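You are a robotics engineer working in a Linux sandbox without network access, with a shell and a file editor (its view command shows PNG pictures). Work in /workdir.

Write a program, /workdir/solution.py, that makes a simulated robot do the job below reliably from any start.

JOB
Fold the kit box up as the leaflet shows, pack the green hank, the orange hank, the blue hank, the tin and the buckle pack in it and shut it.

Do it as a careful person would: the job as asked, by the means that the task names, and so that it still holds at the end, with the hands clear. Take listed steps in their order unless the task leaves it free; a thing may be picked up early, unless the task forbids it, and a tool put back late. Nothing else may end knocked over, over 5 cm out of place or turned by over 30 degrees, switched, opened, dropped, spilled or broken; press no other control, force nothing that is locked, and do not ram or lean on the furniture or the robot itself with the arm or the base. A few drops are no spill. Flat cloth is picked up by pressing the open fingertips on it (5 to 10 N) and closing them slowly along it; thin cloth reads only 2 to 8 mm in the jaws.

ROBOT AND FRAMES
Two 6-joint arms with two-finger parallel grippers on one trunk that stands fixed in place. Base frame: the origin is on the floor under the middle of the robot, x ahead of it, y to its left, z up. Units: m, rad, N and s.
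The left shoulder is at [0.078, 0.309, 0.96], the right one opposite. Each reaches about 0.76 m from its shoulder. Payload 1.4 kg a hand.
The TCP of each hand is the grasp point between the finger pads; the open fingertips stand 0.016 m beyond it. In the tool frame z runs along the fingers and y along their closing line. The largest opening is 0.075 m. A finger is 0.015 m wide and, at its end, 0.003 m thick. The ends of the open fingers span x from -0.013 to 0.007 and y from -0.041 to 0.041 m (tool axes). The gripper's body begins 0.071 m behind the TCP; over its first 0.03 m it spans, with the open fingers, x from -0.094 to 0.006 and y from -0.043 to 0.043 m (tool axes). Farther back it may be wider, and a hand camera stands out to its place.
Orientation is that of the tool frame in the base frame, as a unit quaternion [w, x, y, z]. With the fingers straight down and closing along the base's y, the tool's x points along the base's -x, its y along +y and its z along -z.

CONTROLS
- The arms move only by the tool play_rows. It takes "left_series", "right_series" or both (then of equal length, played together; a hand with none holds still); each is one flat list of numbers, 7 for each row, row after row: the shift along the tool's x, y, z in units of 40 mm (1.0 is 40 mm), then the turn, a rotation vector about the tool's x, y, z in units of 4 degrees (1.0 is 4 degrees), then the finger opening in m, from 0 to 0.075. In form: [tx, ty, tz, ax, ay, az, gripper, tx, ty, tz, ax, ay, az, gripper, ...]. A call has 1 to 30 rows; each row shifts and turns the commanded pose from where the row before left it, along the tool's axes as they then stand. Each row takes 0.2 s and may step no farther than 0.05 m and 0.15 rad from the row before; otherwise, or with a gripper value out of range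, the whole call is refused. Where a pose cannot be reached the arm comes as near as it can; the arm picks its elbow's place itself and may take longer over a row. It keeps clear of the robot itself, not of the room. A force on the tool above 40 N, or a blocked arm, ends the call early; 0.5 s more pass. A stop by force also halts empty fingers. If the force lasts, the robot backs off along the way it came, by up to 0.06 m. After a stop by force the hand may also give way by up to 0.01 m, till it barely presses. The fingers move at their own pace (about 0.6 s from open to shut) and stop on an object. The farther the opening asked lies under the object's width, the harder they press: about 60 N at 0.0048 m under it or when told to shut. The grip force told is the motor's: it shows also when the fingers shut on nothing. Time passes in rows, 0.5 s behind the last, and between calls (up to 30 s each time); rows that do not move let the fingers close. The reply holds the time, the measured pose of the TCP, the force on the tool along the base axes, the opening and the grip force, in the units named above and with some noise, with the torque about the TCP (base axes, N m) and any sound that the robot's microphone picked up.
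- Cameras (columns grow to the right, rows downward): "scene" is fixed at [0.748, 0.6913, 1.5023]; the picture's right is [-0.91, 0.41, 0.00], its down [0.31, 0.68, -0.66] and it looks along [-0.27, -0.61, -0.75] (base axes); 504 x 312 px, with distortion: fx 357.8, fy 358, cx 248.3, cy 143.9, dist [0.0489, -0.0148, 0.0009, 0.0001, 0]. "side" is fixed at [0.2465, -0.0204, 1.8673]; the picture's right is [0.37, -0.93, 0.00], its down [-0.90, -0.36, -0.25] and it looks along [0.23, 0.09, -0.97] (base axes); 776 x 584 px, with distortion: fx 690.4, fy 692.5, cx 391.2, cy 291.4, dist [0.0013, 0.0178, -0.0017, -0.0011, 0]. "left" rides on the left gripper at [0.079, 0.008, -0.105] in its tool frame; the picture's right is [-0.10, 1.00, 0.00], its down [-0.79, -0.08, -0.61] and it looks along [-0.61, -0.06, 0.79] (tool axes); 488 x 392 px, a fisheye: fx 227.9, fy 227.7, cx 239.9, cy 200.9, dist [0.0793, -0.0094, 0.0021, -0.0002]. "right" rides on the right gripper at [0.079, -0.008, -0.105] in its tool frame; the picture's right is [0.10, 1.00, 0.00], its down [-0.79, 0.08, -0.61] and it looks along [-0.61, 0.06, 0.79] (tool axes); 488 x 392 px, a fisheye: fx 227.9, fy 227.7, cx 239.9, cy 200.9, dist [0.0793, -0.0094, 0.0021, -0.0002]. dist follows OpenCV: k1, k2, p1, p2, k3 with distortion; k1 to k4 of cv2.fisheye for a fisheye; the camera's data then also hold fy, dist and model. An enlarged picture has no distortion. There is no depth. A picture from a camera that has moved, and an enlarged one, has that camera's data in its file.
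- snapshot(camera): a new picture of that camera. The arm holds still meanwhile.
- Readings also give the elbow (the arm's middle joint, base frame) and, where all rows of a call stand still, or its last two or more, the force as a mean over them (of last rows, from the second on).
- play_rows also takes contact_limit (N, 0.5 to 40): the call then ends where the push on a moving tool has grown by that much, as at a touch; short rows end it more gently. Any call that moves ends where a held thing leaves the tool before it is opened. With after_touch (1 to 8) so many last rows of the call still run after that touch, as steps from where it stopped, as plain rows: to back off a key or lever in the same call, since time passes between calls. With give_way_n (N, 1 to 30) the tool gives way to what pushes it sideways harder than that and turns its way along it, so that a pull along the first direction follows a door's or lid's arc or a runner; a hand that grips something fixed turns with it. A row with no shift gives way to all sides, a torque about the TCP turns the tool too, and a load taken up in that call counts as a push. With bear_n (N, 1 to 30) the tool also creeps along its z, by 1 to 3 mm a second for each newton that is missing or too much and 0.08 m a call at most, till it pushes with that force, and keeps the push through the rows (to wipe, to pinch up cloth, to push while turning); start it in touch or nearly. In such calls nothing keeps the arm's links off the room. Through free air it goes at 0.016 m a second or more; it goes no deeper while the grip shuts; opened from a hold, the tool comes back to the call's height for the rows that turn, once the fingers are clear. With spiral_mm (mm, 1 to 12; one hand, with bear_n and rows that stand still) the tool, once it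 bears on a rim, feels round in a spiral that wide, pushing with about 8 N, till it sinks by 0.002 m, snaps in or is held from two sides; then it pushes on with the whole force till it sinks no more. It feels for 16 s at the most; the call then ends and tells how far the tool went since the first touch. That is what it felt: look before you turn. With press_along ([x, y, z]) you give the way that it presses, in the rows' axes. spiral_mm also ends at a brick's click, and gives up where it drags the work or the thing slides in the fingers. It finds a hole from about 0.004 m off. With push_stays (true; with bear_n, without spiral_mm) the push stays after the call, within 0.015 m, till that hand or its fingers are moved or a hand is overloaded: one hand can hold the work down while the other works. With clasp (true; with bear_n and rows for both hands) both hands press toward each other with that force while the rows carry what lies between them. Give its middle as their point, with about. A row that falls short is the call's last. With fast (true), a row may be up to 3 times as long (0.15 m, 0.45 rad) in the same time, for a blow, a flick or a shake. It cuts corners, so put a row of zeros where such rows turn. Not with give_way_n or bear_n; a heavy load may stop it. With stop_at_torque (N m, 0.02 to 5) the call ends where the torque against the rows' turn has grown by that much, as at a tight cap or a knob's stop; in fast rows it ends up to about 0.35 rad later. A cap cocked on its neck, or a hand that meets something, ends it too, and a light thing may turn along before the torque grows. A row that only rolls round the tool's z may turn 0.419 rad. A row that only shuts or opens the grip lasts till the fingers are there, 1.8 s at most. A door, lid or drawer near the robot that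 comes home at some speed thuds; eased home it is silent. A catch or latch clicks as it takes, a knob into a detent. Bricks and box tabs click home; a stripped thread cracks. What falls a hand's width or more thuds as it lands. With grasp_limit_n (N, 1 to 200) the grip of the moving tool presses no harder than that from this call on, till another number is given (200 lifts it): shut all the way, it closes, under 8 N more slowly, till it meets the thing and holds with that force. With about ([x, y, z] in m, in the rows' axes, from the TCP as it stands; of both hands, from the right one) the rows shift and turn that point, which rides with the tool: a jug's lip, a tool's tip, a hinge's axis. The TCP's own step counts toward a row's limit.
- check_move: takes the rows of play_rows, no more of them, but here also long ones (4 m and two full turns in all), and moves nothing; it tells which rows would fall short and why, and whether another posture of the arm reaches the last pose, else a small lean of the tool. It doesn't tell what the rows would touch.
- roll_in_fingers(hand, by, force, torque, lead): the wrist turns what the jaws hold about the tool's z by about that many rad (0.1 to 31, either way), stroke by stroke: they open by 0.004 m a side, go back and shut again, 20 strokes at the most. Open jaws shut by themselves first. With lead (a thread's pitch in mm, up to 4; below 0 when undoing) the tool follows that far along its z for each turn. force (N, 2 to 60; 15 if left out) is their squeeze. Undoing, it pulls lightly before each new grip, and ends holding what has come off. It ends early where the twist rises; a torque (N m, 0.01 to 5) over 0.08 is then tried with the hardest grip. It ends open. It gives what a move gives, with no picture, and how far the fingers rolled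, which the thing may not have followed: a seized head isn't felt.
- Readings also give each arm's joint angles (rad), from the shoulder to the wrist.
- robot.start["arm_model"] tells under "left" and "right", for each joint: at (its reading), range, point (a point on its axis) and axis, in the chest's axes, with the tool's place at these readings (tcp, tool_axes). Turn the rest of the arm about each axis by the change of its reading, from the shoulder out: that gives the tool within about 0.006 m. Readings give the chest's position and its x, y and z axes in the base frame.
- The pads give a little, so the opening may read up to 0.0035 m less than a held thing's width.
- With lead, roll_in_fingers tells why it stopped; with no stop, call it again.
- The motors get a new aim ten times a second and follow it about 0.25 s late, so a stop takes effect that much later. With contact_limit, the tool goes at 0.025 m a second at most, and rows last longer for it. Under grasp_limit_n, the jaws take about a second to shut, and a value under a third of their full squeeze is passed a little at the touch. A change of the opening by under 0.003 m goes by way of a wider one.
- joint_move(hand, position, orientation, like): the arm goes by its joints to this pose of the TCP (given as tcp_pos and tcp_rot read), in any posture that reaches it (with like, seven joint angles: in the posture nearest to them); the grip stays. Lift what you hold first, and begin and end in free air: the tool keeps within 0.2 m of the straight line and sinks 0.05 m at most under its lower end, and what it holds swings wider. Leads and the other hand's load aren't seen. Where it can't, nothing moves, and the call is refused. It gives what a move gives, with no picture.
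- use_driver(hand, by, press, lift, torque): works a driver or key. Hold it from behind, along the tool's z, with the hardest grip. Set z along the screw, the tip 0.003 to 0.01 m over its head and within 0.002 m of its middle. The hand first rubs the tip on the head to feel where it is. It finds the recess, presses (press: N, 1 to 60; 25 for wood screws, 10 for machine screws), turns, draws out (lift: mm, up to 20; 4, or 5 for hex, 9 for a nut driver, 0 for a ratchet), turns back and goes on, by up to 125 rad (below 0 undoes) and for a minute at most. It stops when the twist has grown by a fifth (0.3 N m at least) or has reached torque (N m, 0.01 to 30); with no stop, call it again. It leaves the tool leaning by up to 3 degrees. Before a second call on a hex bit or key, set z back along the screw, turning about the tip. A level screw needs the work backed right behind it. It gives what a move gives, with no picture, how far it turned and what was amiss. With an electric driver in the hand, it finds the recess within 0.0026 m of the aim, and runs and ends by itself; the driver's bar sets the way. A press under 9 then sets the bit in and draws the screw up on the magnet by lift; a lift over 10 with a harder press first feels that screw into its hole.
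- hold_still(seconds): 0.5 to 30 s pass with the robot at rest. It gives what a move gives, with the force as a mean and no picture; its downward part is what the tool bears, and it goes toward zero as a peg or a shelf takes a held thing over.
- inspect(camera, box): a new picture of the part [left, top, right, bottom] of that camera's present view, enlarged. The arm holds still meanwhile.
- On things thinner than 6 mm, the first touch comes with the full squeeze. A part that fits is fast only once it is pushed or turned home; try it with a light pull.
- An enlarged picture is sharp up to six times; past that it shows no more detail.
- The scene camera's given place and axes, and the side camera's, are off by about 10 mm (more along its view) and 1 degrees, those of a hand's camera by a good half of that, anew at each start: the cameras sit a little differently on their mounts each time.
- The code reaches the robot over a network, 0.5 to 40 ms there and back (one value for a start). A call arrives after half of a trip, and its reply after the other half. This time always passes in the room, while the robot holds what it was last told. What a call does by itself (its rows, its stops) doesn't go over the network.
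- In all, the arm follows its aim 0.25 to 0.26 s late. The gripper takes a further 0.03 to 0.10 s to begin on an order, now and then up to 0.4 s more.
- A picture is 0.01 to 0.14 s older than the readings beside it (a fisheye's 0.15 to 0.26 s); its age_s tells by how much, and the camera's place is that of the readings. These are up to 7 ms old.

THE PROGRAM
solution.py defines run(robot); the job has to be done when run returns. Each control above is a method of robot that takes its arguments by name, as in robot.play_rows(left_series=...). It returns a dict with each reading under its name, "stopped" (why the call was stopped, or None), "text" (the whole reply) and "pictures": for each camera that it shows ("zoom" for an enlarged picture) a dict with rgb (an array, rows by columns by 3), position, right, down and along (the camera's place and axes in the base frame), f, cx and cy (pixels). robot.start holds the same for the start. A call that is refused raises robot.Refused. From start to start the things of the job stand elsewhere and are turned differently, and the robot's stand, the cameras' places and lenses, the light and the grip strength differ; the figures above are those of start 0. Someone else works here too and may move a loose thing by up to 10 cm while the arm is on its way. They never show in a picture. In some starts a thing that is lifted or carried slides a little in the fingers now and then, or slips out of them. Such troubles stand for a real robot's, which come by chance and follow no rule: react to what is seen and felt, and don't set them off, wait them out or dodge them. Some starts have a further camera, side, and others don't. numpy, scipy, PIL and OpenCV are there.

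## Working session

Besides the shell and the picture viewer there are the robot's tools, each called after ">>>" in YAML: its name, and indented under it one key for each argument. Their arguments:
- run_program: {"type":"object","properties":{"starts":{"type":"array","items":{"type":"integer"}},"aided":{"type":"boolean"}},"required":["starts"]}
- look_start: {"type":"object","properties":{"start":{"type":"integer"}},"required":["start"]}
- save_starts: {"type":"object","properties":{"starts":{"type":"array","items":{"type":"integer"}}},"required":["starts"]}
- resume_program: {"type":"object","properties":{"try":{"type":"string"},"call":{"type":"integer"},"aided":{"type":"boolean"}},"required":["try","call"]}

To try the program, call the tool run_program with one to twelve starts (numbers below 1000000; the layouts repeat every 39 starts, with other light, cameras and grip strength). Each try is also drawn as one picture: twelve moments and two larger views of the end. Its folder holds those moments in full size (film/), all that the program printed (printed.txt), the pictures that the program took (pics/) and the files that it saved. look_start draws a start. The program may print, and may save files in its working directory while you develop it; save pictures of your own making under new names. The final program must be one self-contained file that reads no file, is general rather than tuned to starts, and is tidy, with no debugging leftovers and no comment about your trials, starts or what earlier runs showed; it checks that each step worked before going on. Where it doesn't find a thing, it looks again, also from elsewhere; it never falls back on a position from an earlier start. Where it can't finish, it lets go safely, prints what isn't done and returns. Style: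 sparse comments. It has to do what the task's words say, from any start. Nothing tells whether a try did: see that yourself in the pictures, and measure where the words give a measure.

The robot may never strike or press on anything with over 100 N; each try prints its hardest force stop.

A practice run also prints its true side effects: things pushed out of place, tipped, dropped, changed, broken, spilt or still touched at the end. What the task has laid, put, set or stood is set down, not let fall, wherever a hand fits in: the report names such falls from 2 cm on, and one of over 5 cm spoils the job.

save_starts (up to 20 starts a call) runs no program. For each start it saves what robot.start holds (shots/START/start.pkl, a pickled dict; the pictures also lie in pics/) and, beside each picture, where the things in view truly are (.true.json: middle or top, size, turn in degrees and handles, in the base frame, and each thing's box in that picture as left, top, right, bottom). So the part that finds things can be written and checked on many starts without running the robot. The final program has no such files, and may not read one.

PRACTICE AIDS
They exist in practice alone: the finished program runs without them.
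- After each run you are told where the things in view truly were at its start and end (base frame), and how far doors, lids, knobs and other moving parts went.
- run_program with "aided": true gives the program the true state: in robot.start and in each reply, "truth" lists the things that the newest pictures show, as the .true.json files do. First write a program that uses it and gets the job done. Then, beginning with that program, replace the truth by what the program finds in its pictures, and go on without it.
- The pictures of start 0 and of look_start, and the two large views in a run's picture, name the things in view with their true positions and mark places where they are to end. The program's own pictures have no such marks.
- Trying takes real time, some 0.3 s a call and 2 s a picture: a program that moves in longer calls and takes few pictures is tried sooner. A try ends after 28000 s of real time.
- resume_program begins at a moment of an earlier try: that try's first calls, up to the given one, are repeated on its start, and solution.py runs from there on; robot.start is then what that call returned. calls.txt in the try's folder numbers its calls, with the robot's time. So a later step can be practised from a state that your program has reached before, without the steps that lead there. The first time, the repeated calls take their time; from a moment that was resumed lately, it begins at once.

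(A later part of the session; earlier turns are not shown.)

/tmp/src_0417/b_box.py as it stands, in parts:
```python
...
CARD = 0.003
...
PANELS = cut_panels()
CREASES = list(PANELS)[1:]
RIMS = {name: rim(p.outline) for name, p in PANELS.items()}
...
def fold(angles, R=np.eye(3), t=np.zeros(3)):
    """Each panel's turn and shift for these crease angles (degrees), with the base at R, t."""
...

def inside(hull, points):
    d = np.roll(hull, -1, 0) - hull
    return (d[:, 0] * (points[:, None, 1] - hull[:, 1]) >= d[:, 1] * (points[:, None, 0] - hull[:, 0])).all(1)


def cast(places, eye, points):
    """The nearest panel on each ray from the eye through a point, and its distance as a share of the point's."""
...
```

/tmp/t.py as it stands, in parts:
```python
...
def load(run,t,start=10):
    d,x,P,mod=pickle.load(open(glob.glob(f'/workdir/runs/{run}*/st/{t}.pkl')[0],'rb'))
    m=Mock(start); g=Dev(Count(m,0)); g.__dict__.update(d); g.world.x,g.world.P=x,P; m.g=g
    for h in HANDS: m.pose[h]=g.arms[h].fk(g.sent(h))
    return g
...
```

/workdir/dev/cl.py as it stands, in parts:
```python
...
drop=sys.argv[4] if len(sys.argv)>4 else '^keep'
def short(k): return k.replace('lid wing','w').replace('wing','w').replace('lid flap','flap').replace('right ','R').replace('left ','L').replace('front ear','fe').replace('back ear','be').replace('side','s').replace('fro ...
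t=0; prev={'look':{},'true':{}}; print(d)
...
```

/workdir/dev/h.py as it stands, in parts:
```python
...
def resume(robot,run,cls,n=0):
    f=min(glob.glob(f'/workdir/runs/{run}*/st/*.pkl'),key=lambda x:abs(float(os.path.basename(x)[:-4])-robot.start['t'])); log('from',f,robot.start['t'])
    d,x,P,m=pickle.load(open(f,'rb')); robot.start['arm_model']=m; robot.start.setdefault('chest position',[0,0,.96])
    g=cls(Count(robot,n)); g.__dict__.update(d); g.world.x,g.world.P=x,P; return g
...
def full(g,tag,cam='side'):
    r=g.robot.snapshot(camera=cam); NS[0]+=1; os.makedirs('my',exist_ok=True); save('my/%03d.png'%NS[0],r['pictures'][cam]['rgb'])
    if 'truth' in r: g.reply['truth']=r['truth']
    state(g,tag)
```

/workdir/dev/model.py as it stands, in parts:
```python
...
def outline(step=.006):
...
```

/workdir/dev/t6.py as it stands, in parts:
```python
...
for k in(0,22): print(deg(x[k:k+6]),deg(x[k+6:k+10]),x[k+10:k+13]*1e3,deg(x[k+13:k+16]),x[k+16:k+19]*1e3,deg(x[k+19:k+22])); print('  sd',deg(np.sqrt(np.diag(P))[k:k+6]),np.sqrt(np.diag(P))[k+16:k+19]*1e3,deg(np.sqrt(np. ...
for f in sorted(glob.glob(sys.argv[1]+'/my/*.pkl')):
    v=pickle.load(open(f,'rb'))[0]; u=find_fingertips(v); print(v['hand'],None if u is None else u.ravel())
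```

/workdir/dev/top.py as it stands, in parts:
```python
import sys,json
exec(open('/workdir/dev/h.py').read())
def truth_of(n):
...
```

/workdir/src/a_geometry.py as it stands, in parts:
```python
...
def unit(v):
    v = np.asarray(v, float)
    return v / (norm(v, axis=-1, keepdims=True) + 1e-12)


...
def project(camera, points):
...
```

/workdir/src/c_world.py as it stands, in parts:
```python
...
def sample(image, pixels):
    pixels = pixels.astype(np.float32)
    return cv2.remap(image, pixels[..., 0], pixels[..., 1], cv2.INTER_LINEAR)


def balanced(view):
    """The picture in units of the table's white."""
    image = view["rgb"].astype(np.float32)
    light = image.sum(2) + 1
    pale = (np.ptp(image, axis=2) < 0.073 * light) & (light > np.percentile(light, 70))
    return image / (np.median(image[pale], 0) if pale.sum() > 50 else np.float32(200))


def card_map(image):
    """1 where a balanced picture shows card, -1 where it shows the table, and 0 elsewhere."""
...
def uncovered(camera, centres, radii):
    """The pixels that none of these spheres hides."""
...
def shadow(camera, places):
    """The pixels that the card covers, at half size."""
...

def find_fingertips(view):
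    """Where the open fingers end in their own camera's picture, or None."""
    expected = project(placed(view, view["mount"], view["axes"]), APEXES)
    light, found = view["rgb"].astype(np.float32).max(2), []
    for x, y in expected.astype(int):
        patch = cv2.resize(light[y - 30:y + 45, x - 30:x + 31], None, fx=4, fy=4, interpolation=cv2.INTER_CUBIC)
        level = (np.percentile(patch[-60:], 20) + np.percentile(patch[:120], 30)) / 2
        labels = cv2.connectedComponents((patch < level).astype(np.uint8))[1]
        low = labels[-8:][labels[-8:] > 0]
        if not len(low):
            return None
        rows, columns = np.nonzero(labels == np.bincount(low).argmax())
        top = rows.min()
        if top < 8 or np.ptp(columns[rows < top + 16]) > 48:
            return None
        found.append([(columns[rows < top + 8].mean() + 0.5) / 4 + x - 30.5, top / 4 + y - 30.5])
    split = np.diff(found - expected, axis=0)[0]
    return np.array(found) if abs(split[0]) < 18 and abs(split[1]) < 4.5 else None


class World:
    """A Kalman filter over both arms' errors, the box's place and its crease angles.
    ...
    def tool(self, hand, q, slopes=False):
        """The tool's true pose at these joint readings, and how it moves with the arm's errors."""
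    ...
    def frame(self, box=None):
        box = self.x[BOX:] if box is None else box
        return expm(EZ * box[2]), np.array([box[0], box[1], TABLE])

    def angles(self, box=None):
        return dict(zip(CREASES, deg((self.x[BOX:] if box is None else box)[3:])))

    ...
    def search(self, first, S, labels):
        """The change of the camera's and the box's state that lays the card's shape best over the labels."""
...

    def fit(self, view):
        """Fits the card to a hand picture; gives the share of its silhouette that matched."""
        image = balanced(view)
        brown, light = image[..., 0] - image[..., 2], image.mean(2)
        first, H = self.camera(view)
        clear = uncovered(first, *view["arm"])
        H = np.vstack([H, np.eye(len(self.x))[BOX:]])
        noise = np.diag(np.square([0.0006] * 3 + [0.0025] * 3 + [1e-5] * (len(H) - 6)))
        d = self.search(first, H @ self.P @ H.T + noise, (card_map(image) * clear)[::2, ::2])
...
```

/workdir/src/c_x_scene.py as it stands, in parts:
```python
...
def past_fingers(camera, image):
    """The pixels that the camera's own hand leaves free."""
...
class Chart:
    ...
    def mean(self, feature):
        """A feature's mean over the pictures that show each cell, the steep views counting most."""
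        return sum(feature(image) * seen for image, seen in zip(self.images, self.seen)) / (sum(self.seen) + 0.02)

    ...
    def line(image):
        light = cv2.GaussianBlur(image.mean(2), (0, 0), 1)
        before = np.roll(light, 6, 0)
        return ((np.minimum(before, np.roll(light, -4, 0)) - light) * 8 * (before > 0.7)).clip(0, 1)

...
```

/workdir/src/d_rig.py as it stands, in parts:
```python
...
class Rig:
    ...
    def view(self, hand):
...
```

```bash
cd /workdir; python3 dev/cl.py 083; cat src/c_x_scene.py
```

```text
/workdir/runs/083_start24
from /workdir/runs/082_start24/st/355.4.pkl 355.4
357 open L tip -3 32 2 miss 2 -0 1 F -1 0 21 w 0.0 g 3 R tip -60 -82 20 miss 5 4 0 F -2 -2 28 w 15.6 g 0 {Lfe=91 T=87 F=90 I=92 Lbe=98 Rbe=98 Ls=89 Rs=89} @404,-0.052,1,0
360 33 L tip -3 32 2 miss 2 -1 1 F -1 1 22 w 0.0 g 3 R tip -57 -81 23 miss 2 3 -3 F -1 -1 22 w 15.6 g 0 {} @404,-0.052,1,0
362 off L tip -3 32 2 miss 2 -0 1 F -2 1 21 w 0.0 g 3 R tip -52 -81 81 miss -3 3 2 F 1 -0 -1 w 29.7 g 0 {} @404,-0.052,1,0
 look 1 right 0.79 {F=89 T=89 I=89 Ls=90 Lfe=89 Lbe=99 Rs=89 Rfe=89 Rbe=102} [411 -57 360]
 look 2 left 0.95 {Lbe=96} [412 -57 360]
364 KEEP L tip -1 29 76 miss -0 3 -4 F -1 -1 -1 w 0.0 g 3 R tip -52 -80 81 miss -3 3 2 F -0 -0 -2 w 29.7 g 0 {} @404,-0.052,1,0


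# Length, width and height of the things to pack.
THINGS = {"green hank": mm([93, 28, 20]), "orange hank": mm([93, 28, 20]), "blue hank": mm([93, 28, 20]),
          "buckle pack": mm([52, 36, 18]), "tin": mm([41, 41, 18])}
LEAFLET, LEAFLET_LEAN = mm([410, 290]), 25
WORKTOP = np.array([[0.16, -0.72], [0.9, 0.72]])
Place = namedtuple("Place", "score xy yaw")


def hues(image):
    """For each coloured thing, where a balanced picture shows its colour."""
    r, g, b = np.moveaxis(image + 0.01, 2, 0)
    return {"green hank": (g > 0.97 * r) & (g > 1.2 * b) & (g < 0.55), "blue hank": (b > 1.35 * r) & (b > 1.25 * g),
            "orange hank": (r > 1.55 * g) & (g > 1.45 * b), "buckle pack": (r > 1.6 * g) & (g < 1.3 * b)}


def board(foot):
    """The leaflet as a block, from the place of its foot."""
    R = turn(EZ, foot.yaw) @ turn(EY, LEAFLET_LEAN)
    return R, np.r_[foot.xy, TABLE] + R @ [0.02, 0, LEAFLET[1] / 2], np.r_[0.02, LEAFLET / 2]


def veil(camera, block, margin):
    """The pixels that a block hides."""
    R, middle, half = block
    corners = np.array(list(itertools.product((-1, 1), repeat=3))) * (half + margin) @ R.T + middle
    points = np.vstack([np.linspace(a, b, 6) for a, b in itertools.combinations(corners, 2)])
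    pixels = project(camera, points[unit(points - camera["position"]) @ camera["along"] > 0.1])
    mask = np.zeros(camera["rgb"].shape[:2], np.uint8)
    if len(pixels) > 2:
        cv2.fillConvexPoly(mask, cv2.convexHull(pixels.clip(-9999, 9999).astype(np.int32)), 1)
    return mask


def past_fingers(camera, image):
    """The pixels that the camera's own hand leaves free."""
    spheres = hand_spheres(camera.get("opening", OPEN))
    spheres = spheres[spheres[:, 0] < 0]
    near = uncovered(placed(camera, camera["mount"], camera["axes"]), spheres[:, :3], spheres[:, 3] * 1.7 + 0.002) == 0
    dark = (image.mean(2) < 0.62) & (np.ptp(image, axis=2) < 0.1) & ~hues(image)["green hank"]
    return 1 - cv2.dilate((near & dark).astype(np.uint8), np.ones((9, 9), np.uint8))


class Chart:
    """Hand pictures redrawn from above on a level plane; rows run along x."""

    def __init__(self, cameras, bounds, cell, height, blocks=()):
        self.low, self.cell = np.array(bounds[0]), cell
        self.x, self.y = (np.arange(low, high, cell) for low, high in zip(*bounds))
        self.points = np.dstack(np.meshgrid(self.x, self.y, TABLE + height, indexing="ij"))
        self.images, self.seen = [], []
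        for camera in cameras:
            image = balanced(camera)
            clear = uncovered(camera, *camera["arm"]) & past_fingers(camera, image)
            for block in blocks:
                clear &= 1 - veil(camera, block, 0.012)
            rays, pixels = unit(self.points - camera["position"]), project(camera, self.points)
            self.images.append(sample(image, pixels))
            self.seen.append((sample(clear * np.float32(1), pixels) > 0.9) & (rays @ camera["along"] > 0.55))
            self.seen[-1] = self.seen[-1] * np.float32(rays[..., 2] ** 2)

    def mean(self, feature):
        """A feature's mean over the pictures that show each cell, the steep views counting most."""
        return sum(feature(image) * seen for image, seen in zip(self.images, self.seen)) / (sum(self.seen) + 0.02)

    def cells(self, points):
        return (np.asarray(points)[..., :2] - self.low) / self.cell

    def covered(self, places, margin):
        """The cells under the card, and within a margin of it."""
        mask = np.zeros(self.points.shape[:2], np.uint8)
        for name, (R, t) in places.items():
            cv2.fillPoly(mask, [self.cells(RINGS[name] @ R.T + t)[:, ::-1].round().astype(np.int32)], 1)
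        return cv2.distanceTransform(1 - mask, cv2.DIST_L2, 3) * self.cell <= margin

    def match(self, labels, pattern, reach, yaws):
        """The places at which a pattern, given as weights at points in its own frame, fits best for each yaw."""
        steps = np.arange(-int(reach / self.cell), int(reach / self.cell) + 1) * self.cell
        grid, found = np.dstack(np.meshgrid(steps, steps, indexing="ij")), []
        for yaw in yaws:
            kernel = pattern(grid @ turn(EZ, yaw)[:2, :2]).astype(np.float32)
            scores = cv2.filter2D(labels.astype(np.float32), -1, kernel, borderType=cv2.BORDER_CONSTANT)
            i, j = np.unravel_index(scores.argmax(), scores.shape)
            found.append(Place(scores[i, j] / kernel[kernel > 0].sum(), np.array([self.x[i], self.y[j]]), yaw))
        return sorted(found, key=lambda place: -place.score)


def find_card(cameras, angles, yaws):
    """The likely places of the box, best first."""
    plan = Chart([], [(-0.4, -0.4), (0.4, 0.4)], 0.004, 0)
    shape = plan.covered(fold(angles), 0) * np.float32(1.5) - 0.5 * plan.covered(fold(angles), 0.025)
    chart = Chart(cameras, WORKTOP - [(0.06, 0), (0, 0)], 0.006, CARD)
    return chart.match(chart.mean(card_map), lambda p: sample(shape.astype(np.float32), plan.cells(p)[..., ::-1]),
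                       0.38, yaws)


def find_table(cameras, places):
    """The table's front right and back left corners: the first steps in colour that run all along it."""
    chart, bounds = Chart(cameras, WORKTOP, 0.003, 0), WORKTOP.copy()
    seen = (sum(chart.seen) > 0.1) & ~chart.covered(places, 0.02)

    def edge(axis, band, places, order):
        def step(image):
            image = cv2.GaussianBlur(image, (0, 0), 1)
            return abs(np.roll(image, 2, axis) - np.roll(image, -2, axis)).max(2) / (image.max(2) + 0.05)

        steps = cv2.dilate(np.moveaxis(chart.mean(step), axis, 0), np.ones((3, 1), np.uint8))[:, band]
        known = np.moveaxis(seen, axis, 0)[:, band]
        strength = np.array([np.percentile(row[k], 20) if k.sum() > 50 else 0 for row, k in zip(steps, known)])
        for i in order:
            if strength[i] > 0.05 and strength[i] >= strength[max(0, i - 3):i + 4].max():
                return places[i]
        return places[order[-1]]

    band = (chart.x > 0.34) & (chart.x < 0.75)
    bounds[0, 1] = edge(1, band, chart.y, np.flatnonzero(chart.y < -0.35)[:2:-1])
    bounds[1, 1] = edge(1, band, chart.y, np.flatnonzero(chart.y > 0.35)[:-3])
    band = (chart.y > bounds[0, 1]) & (chart.y < bounds[1, 1])
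    bounds[0, 0] = edge(0, band, chart.x, np.flatnonzero(chart.x < 0.42)[:2:-1])
    return bounds


def find_leaflet(cameras, table, places):
    """The place of the leaflet's foot: a thin dark line on the table, with drawings of the card behind it."""
    chart = Chart(cameras, [(0.42, table[0, 1] + 0.03), (1.0, table[1, 1] - 0.03)], 0.003, 0)

    def line(image):
        light = cv2.GaussianBlur(image.mean(2), (0, 0), 1)
        before = np.roll(light, 6, 0)
        return ((np.minimum(before, np.roll(light, -4, 0)) - light) * 8 * (before > 0.7)).clip(0, 1)

    def pattern(p):
        return (abs(p[..., 0]) < 0.004) * np.sign(LEAFLET[0] / 2 - abs(p[..., 1])) * (abs(p[..., 1]) < 0.25)

    free = ~chart.covered(places, 0.012)
    drawn = (chart.mean(lambda image: card_map(image) > 0) > 0.6) & free
    near = cv2.distanceTransform((~drawn).astype(np.uint8), cv2.DIST_L2, 3) * chart.cell < 0.13
    return chart.match(chart.mean(line) * (free & near), pattern, 0.25, np.arange(-30, 31, 2))[0]


def find_thing(cameras, name, bounds, blocks, floor=0.0):
    """The place of a thing: by its colour, or for the tin by the round rim of its lid."""
    length, width, height = THINGS[name]
    if name == "tin":
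        return find_rim(Chart(cameras, bounds, 0.002, floor + height, blocks), width / 2)

    def pattern(p):
        along, across = abs(p[..., 0]), abs(p[..., 1])
        if "hank" in name:
            beyond = np.hypot(np.maximum(along - (length - width) / 2, 0), across) - width / 2
            return (beyond < 0) * (along > 0.013) - 0.5 * (beyond > 0.002) * (beyond < 0.012)
        beyond = np.maximum(along - length / 2, across - width / 2)
        return (beyond < 0) - 0.5 * (beyond > 0.002) * (beyond < 0.012)

    chart = Chart(cameras, bounds, 0.002, floor + 0.55 * height, blocks)
    labels = chart.mean(lambda image: hues(image)[name] * 1.25 - 0.25)
    best = chart.match(labels, pattern, 0.06, range(0, 180, 15))[0]
    return chart.match(labels, pattern, 0.06, best.yaw + np.arange(-9, 10, 3))[0]


def find_rim(chart, radius):
    ways = rad(np.arange(0, 360, 15))
    ways = np.c_[np.cos(ways), np.sin(ways)]

    def rim(image):
        light = cv2.GaussianBlur(image.mean(2), (0, 0), 0.6)
        slope, shifts = np.dstack(np.gradient(light)), (ways * radius / chart.cell).round().astype(int)
        grey = (np.ptp(image, axis=2) < 0.12) & (light > 0.35)
        fits = [np.roll((abs(slope @ way) - abs(slope @ (way[::-1] * [1, -1])) / 2).clip(-0.02, 0.04), -shift, (0, 1))
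                for way, shift in zip(ways, shifts)]
        return np.mean(fits, 0) / 0.04 * (cv2.blur(grey * np.float32(1), (13, 13)) > 0.8)

    chart.seen = [cv2.erode(seen, np.ones((15, 15), np.uint8)) for seen in chart.seen]
    return chart.match(chart.mean(rim), lambda p: norm(p, axis=2) < 0.003, 0.004, [0])[0]
```

```bash
cd /workdir; python3 - <<'EOF'
import re,glob,ast,numpy as np
for d in sorted(glob.glob('/workdir/runs/078*')):
    L=open(d+'/log.txt').read().split('\n')
    for i,l in enumerate(L):
        if l.startswith('overfold'):
            w=l.split(); name=' '.join(w[1:3]); hand=w[3]
            o=next((x for x in L[i:] if ' over ' in x),None)
            m=re.search(hand[0].upper()+r' tip (\S+) (\S+) (\S+) \| miss (\S+) (\S+) (\S+) \| F (\S+) (\S+) (\S+)',o); v=np.array(m.groups(),float)
            h=re.search(('R' if hand=='left' else 'L')+r' tip (\S+) (\S+) (\S+)',o).groups()
            a=ast.literal_eval(re.search(r"(\{.*\}) \[\(",o).group(1)).get(name)
            u,z=101.5-abs(v[0]),v[2]-1.5
            print(d[-7:],name,hand,w[4][:4],w[5],'u,z',u,z,'ang %.0f r %.0f'%(180-np.degrees(np.arctan2(z,u)),np.hypot(u,z)),'true',a,'miss',v[3:6],'F',v[6:],'holder z',h[2])
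EOF
```

```text
_start1 right side left 1.54 1 u,z 14.5 13.5 ang 137 r 20 true 138 miss [-22.   3.  -5.] F [ 3.  1. 10.] holder z 1
_start1 right side left 2.33 1 u,z 6.5 9.5 ang 124 r 12 true 134 miss [-30.   1.  -2.] F [ 7. -1.  6.] holder z 1
_start1 left side right 0.74 -1 u,z 26.5 17.5 ang 147 r 32 true 148 miss [10.  6. -9.] F [-6. -2. 18.] holder z 0
_start1 left side right 0.20 -1 u,z 41.5 16.5 ang 158 r 45 true 161 miss [-5.  2. -8.] F [-3.  0. 16.] holder z 0
start10 right side right 1.04 -1 u,z 26.5 13.5 ang 153 r 30 true 138 miss [-10.  -4.  -6.] F [ 4. -1. 10.] holder z -2
start10 left side right 0.28 -1 u,z 33.5 21.5 ang 147 r 40 true 145 miss [  2.  -3. -14.] F [-3. -0. 14.] holder z -2
start10 left side right 0.20 -1 u,z 39.5 20.5 ang 153 r 45 true 153 miss [ -3.  -4. -13.] F [-2.  0. 14.] holder z -2
start24 right side right 0.27 -1 u,z 24.5 18.5 ang 143 r 31 true 144 miss [-12.  -0. -11.] F [ 4. -0. 16.] holder z 2
start24 left side right 0.91 -1 u,z 31.5 18.5 ang 150 r 37 true 148 miss [  5.   1. -11.] F [-4. -1. 16.] holder z -0
start36 left side left 0.88 -1 u,z 19.5 16.5 ang 140 r 26 true 138 miss [17. -1. -8.] F [-3. -1. 13.] holder z 4
start36 left side left 0.31 -1 u,z 18.5 17.5 ang 137 r 25 true 141 miss [ 18.  -4. -10.] F [-5.  0. 11.] holder z 3
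start36 right side left 0.42 0 u,z 26.5 16.5 ang 148 r 31 true 143 miss [-10.   5.  -9.] F [ 4. -3. 16.] holder z 4
start36 right side left 0.01 0 u,z 34.5 16.5 ang 154 r 38 true 156 miss [-2.  0. -9.] F [ 1. -1. 15.] holder z 4
```

```bash
cd /workdir; cat dev/lib.py; cat > /tmp/g1.py <<'EOF'
exec(open('/workdir/dev/h.py').read())
def worlds(run):
    for d in sorted(glob.glob(f'/workdir/runs/{run}*')):
        n=int(d.split('start')[-1].split('_')[0]); st=sorted(glob.glob(d+'/st/*.pkl'))
        m=pickle.load(open(st[0],'rb'))[3]; arms={h:Arm(m[h],np.array([0,0,.96])) for h in HANDS}
        for f in sorted(glob.glob(d+'/my/*.pkl')):
            v,x,P,T=pickle.load(open(f,'rb')); w=World(arms); w.x,w.P=x,P
            yield f,w,v,{t['name'][8:].replace('lid wing','wing').replace('lid flap','flap'):t['now'] for t in T or [] if 'now' in t and t['name'].startswith('kit')}
if __name__=='__main__':
    ims=[]
    for f,w,v,T in worlds('078_start36'):
        k=int(f[-7:-4])
        A=w.angles(); bad={n:(round(A[n]),round(T[n])) for n in T if 'ear' in n and abs(A[n]-T[n])>12}
        if bad: print(k,v['hand'],bad,end='; ')
EOF
python3 /tmp/g1.py | cut -c1-1500
```

```text
import glob
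for _f in sorted(glob.glob('/workdir/src/*.py')): exec(compile(open(_f).read(),_f,'exec'))
np.set_printoptions(precision=3, suppress=True, linewidth=200)
36 left {'right back ear': (1, -26), 'right front ear': (0, -26)}; 38 left {'right back ear': (1, -26)}; 39 left {'right back ear': (1, -26)}; 40 left {'right back ear': (1, -26)}; 41 left {'right back ear': (1, -26)}; 43 left {'right front ear': (-1, -26), 'right back ear': (1, -26)}; 44 left {'right back ear': (1, -26)}; 45 left {'right back ear': (1, -26)}; 46 left {'right front ear': (97, 44), 'right back ear': (1, -26)}; 48 left {'right front ear': (97, 44)}; 49 right {'right front ear': (97, 44)}; 50 right {'right front ear': (97, 44)}; 53 right {'left back ear': (94, 57)}; 55 right {'right back ear': (0, -26)}; 56 right {'right back ear': (32, -26)}; 57 left {'right back ear': (32, -26)}; 59 right {'right back ear': (97, -16)}; 63 left {'right front ear': (44, 61)}; 
```

```bash
cd /workdir; python3 - <<'EOF'
s=open('src/c_world.py').read()
a=s.index("    def fit(self, view):")
s=s[:a]+'''    def gauge(self, view, crease, angles):
        """The crease's angle at which its panel's edges, also those before other card, show best; and by how much."""
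        image, camera = balanced(view), self.camera(view)[0]
        light = cv2.GaussianBlur(np.log(image.mean(2) + 0.06), (0, 0), 0.7)
        clear = uncovered(camera, *view["arm"]) & past_fingers(camera, image)
        labels, moving = (card_map(image) * clear)[::2, ::2], riders(crease)
        free = clear.astype(np.float32)
        for a, b in zip(*open_edges(camera, self.places(), set(PANELS) - set(moving), moving)):
            cv2.line(free, *np.round([a, b]).astype(int).tolist(), 0.3, 3)
        free *= clear

        def score(angle):
            places = fold({**self.angles(), crease: angle}, *self.frame())
            a, b = open_edges(camera, places, moving)
            area = cv2.sumElems(labels * shadow(camera, places))[0] / 5
            if not len(a):
                return area
            across = unit(b - a)[:, ::-1] * [1, -1]
            lines = np.linspace(a, b, 5, axis=1)[:, :, None] + np.arange(-3, 4)[:, None] * across[:, None, None]
            profile = sample(light, lines.reshape(len(a), -1, 2)).reshape(len(a), 5, -1).mean(1)
            step = abs(profile[:, 2:] - profile[:, :-2]).max(1)
            weight = norm(b - a, axis=1) * sample(free, (a + b)[None] / 2)[0]
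            return area + weight @ (np.minimum(step / 0.14, 1) - 0.5)

        scores = np.convolve(np.pad([score(angle) for angle in angles], 1, "edge"), [0.25, 0.5, 0.25], "valid")
        best = angles[scores.argmax()]
        return best, scores.max() - scores[abs(angles - best) > 15].max()

'''+s[a:]
a=s.index("def find_fingertips")
s=s[:a]+'''def open_edges(camera, places, names, clear=()):
    """Both ends, in the picture, of each piece of these panels' edges that no card hides."""
    rims = [(np.c_[RIMS[name][:, :2], np.full(len(RIMS[name]), CARD / 2)] @ places[name][0].T + places[name][1],
             RIMS[name][:, 2:] @ places[name][0][:, :2].T, RIMS[name][:, :1:-1] * [-1, 1] @ places[name][0][:, :2].T)
            for name in names]
    X, out, along = map(np.concatenate, zip(*rims))
    eye, solid = camera["position"], {name: place for name, place in places.items() if name not in clear}
    keep = (cast(solid, eye, X + out * 0.001)[1] > 0.96) & (unit(X - eye) @ camera["along"] > 0.3)
    return project(camera, (X - along * 0.003)[keep]), project(camera, (X + along * 0.003)[keep])


'''+s[a:]
# move past_fingers
t=open('src/c_x_scene.py').read()
open('src/c_world.py','w').write(s)
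b=open('src/b_box.py').read()
a=b.index("def inside(")
b=b[:a]+'''def riders(crease):
    """The panels that turn with a crease."""
    return [crease] + [name for child in CREASES if PANELS[child].parent == crease for name in riders(child)]


'''+b[a:]
open('src/b_box.py','w').write(b)
EOF
cat > /tmp/g2.py <<'EOF'
exec(open('/tmp/g1.py').read().split("if __name__")[0])
res=[]; t0=time.time()
for f,w,v,T in worlds('078_'):
    v.setdefault('opening',OPEN); c=w.camera(v)[0]
    for n in EARS:
        s=PANELS[n].parent
        if n not in T or T.get(s,w.angles()[s])<70: continue
        R,t=w.places()[s]; hinge=R@np.r_[PANELS[n].outline[1],0]+t; p=w.tool(v['hand'],v['q'])[0]
        d=norm((hinge-p)[:2])
        if d>.075 or p[2]-TABLE<.085: continue
        a,m=w.gauge(v,n,np.arange(-90,116,3)); res.append((f,n,round(T[n]),a,m,d,p[2]-TABLE,round(w.angles()[n])))
print(len(res),(time.time()-t0)/len(res))
E=np.array([r[3]-r[2] for r in res]); M=np.array([r[4] for r in res])
print('good',(abs(E)<10).sum(),'margin pct',np.percentile(M[abs(E)<10],[5,25,50]).round(),'rms',np.sqrt((E[abs(E)<10]**2).mean()))
for r in res:
    if abs(r[3]-r[2])>=10 or r[4]<12: print(r[0][17:-4],r[1],'true',r[2],'got',r[3],'m %.0f d %.0f z %.0f'%(r[4],r[5]*1e3,r[6]*1e3),'model',r[7])
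EOF
python3 /tmp/g2.py
```

```text
72 0.16980869240230984
good 67 margin pct [18. 29. 46.] rms 2.66262130968825
_start1/my/034 left front ear true -13 got 42 m 0 d 32 z 89 model 0
_start1/my/035 left front ear true -13 got 45 m 1 d 23 z 91 model 0
_start1/my/040 left front ear true -44 got -54 m 31 d 22 z 87 model 32
_start1/my/053 left back ear true -35 got -45 m 36 d 54 z 89 model 32
_start10/my/024 right front ear true -1 got -12 m 24 d 50 z 92 model 1
_start36/my/044 right front ear true 30 got 21 m 4 d 18 z 87 model 32
_start36/my/045 right front ear true 30 got 27 m 10 d 54 z 90 model 32
```

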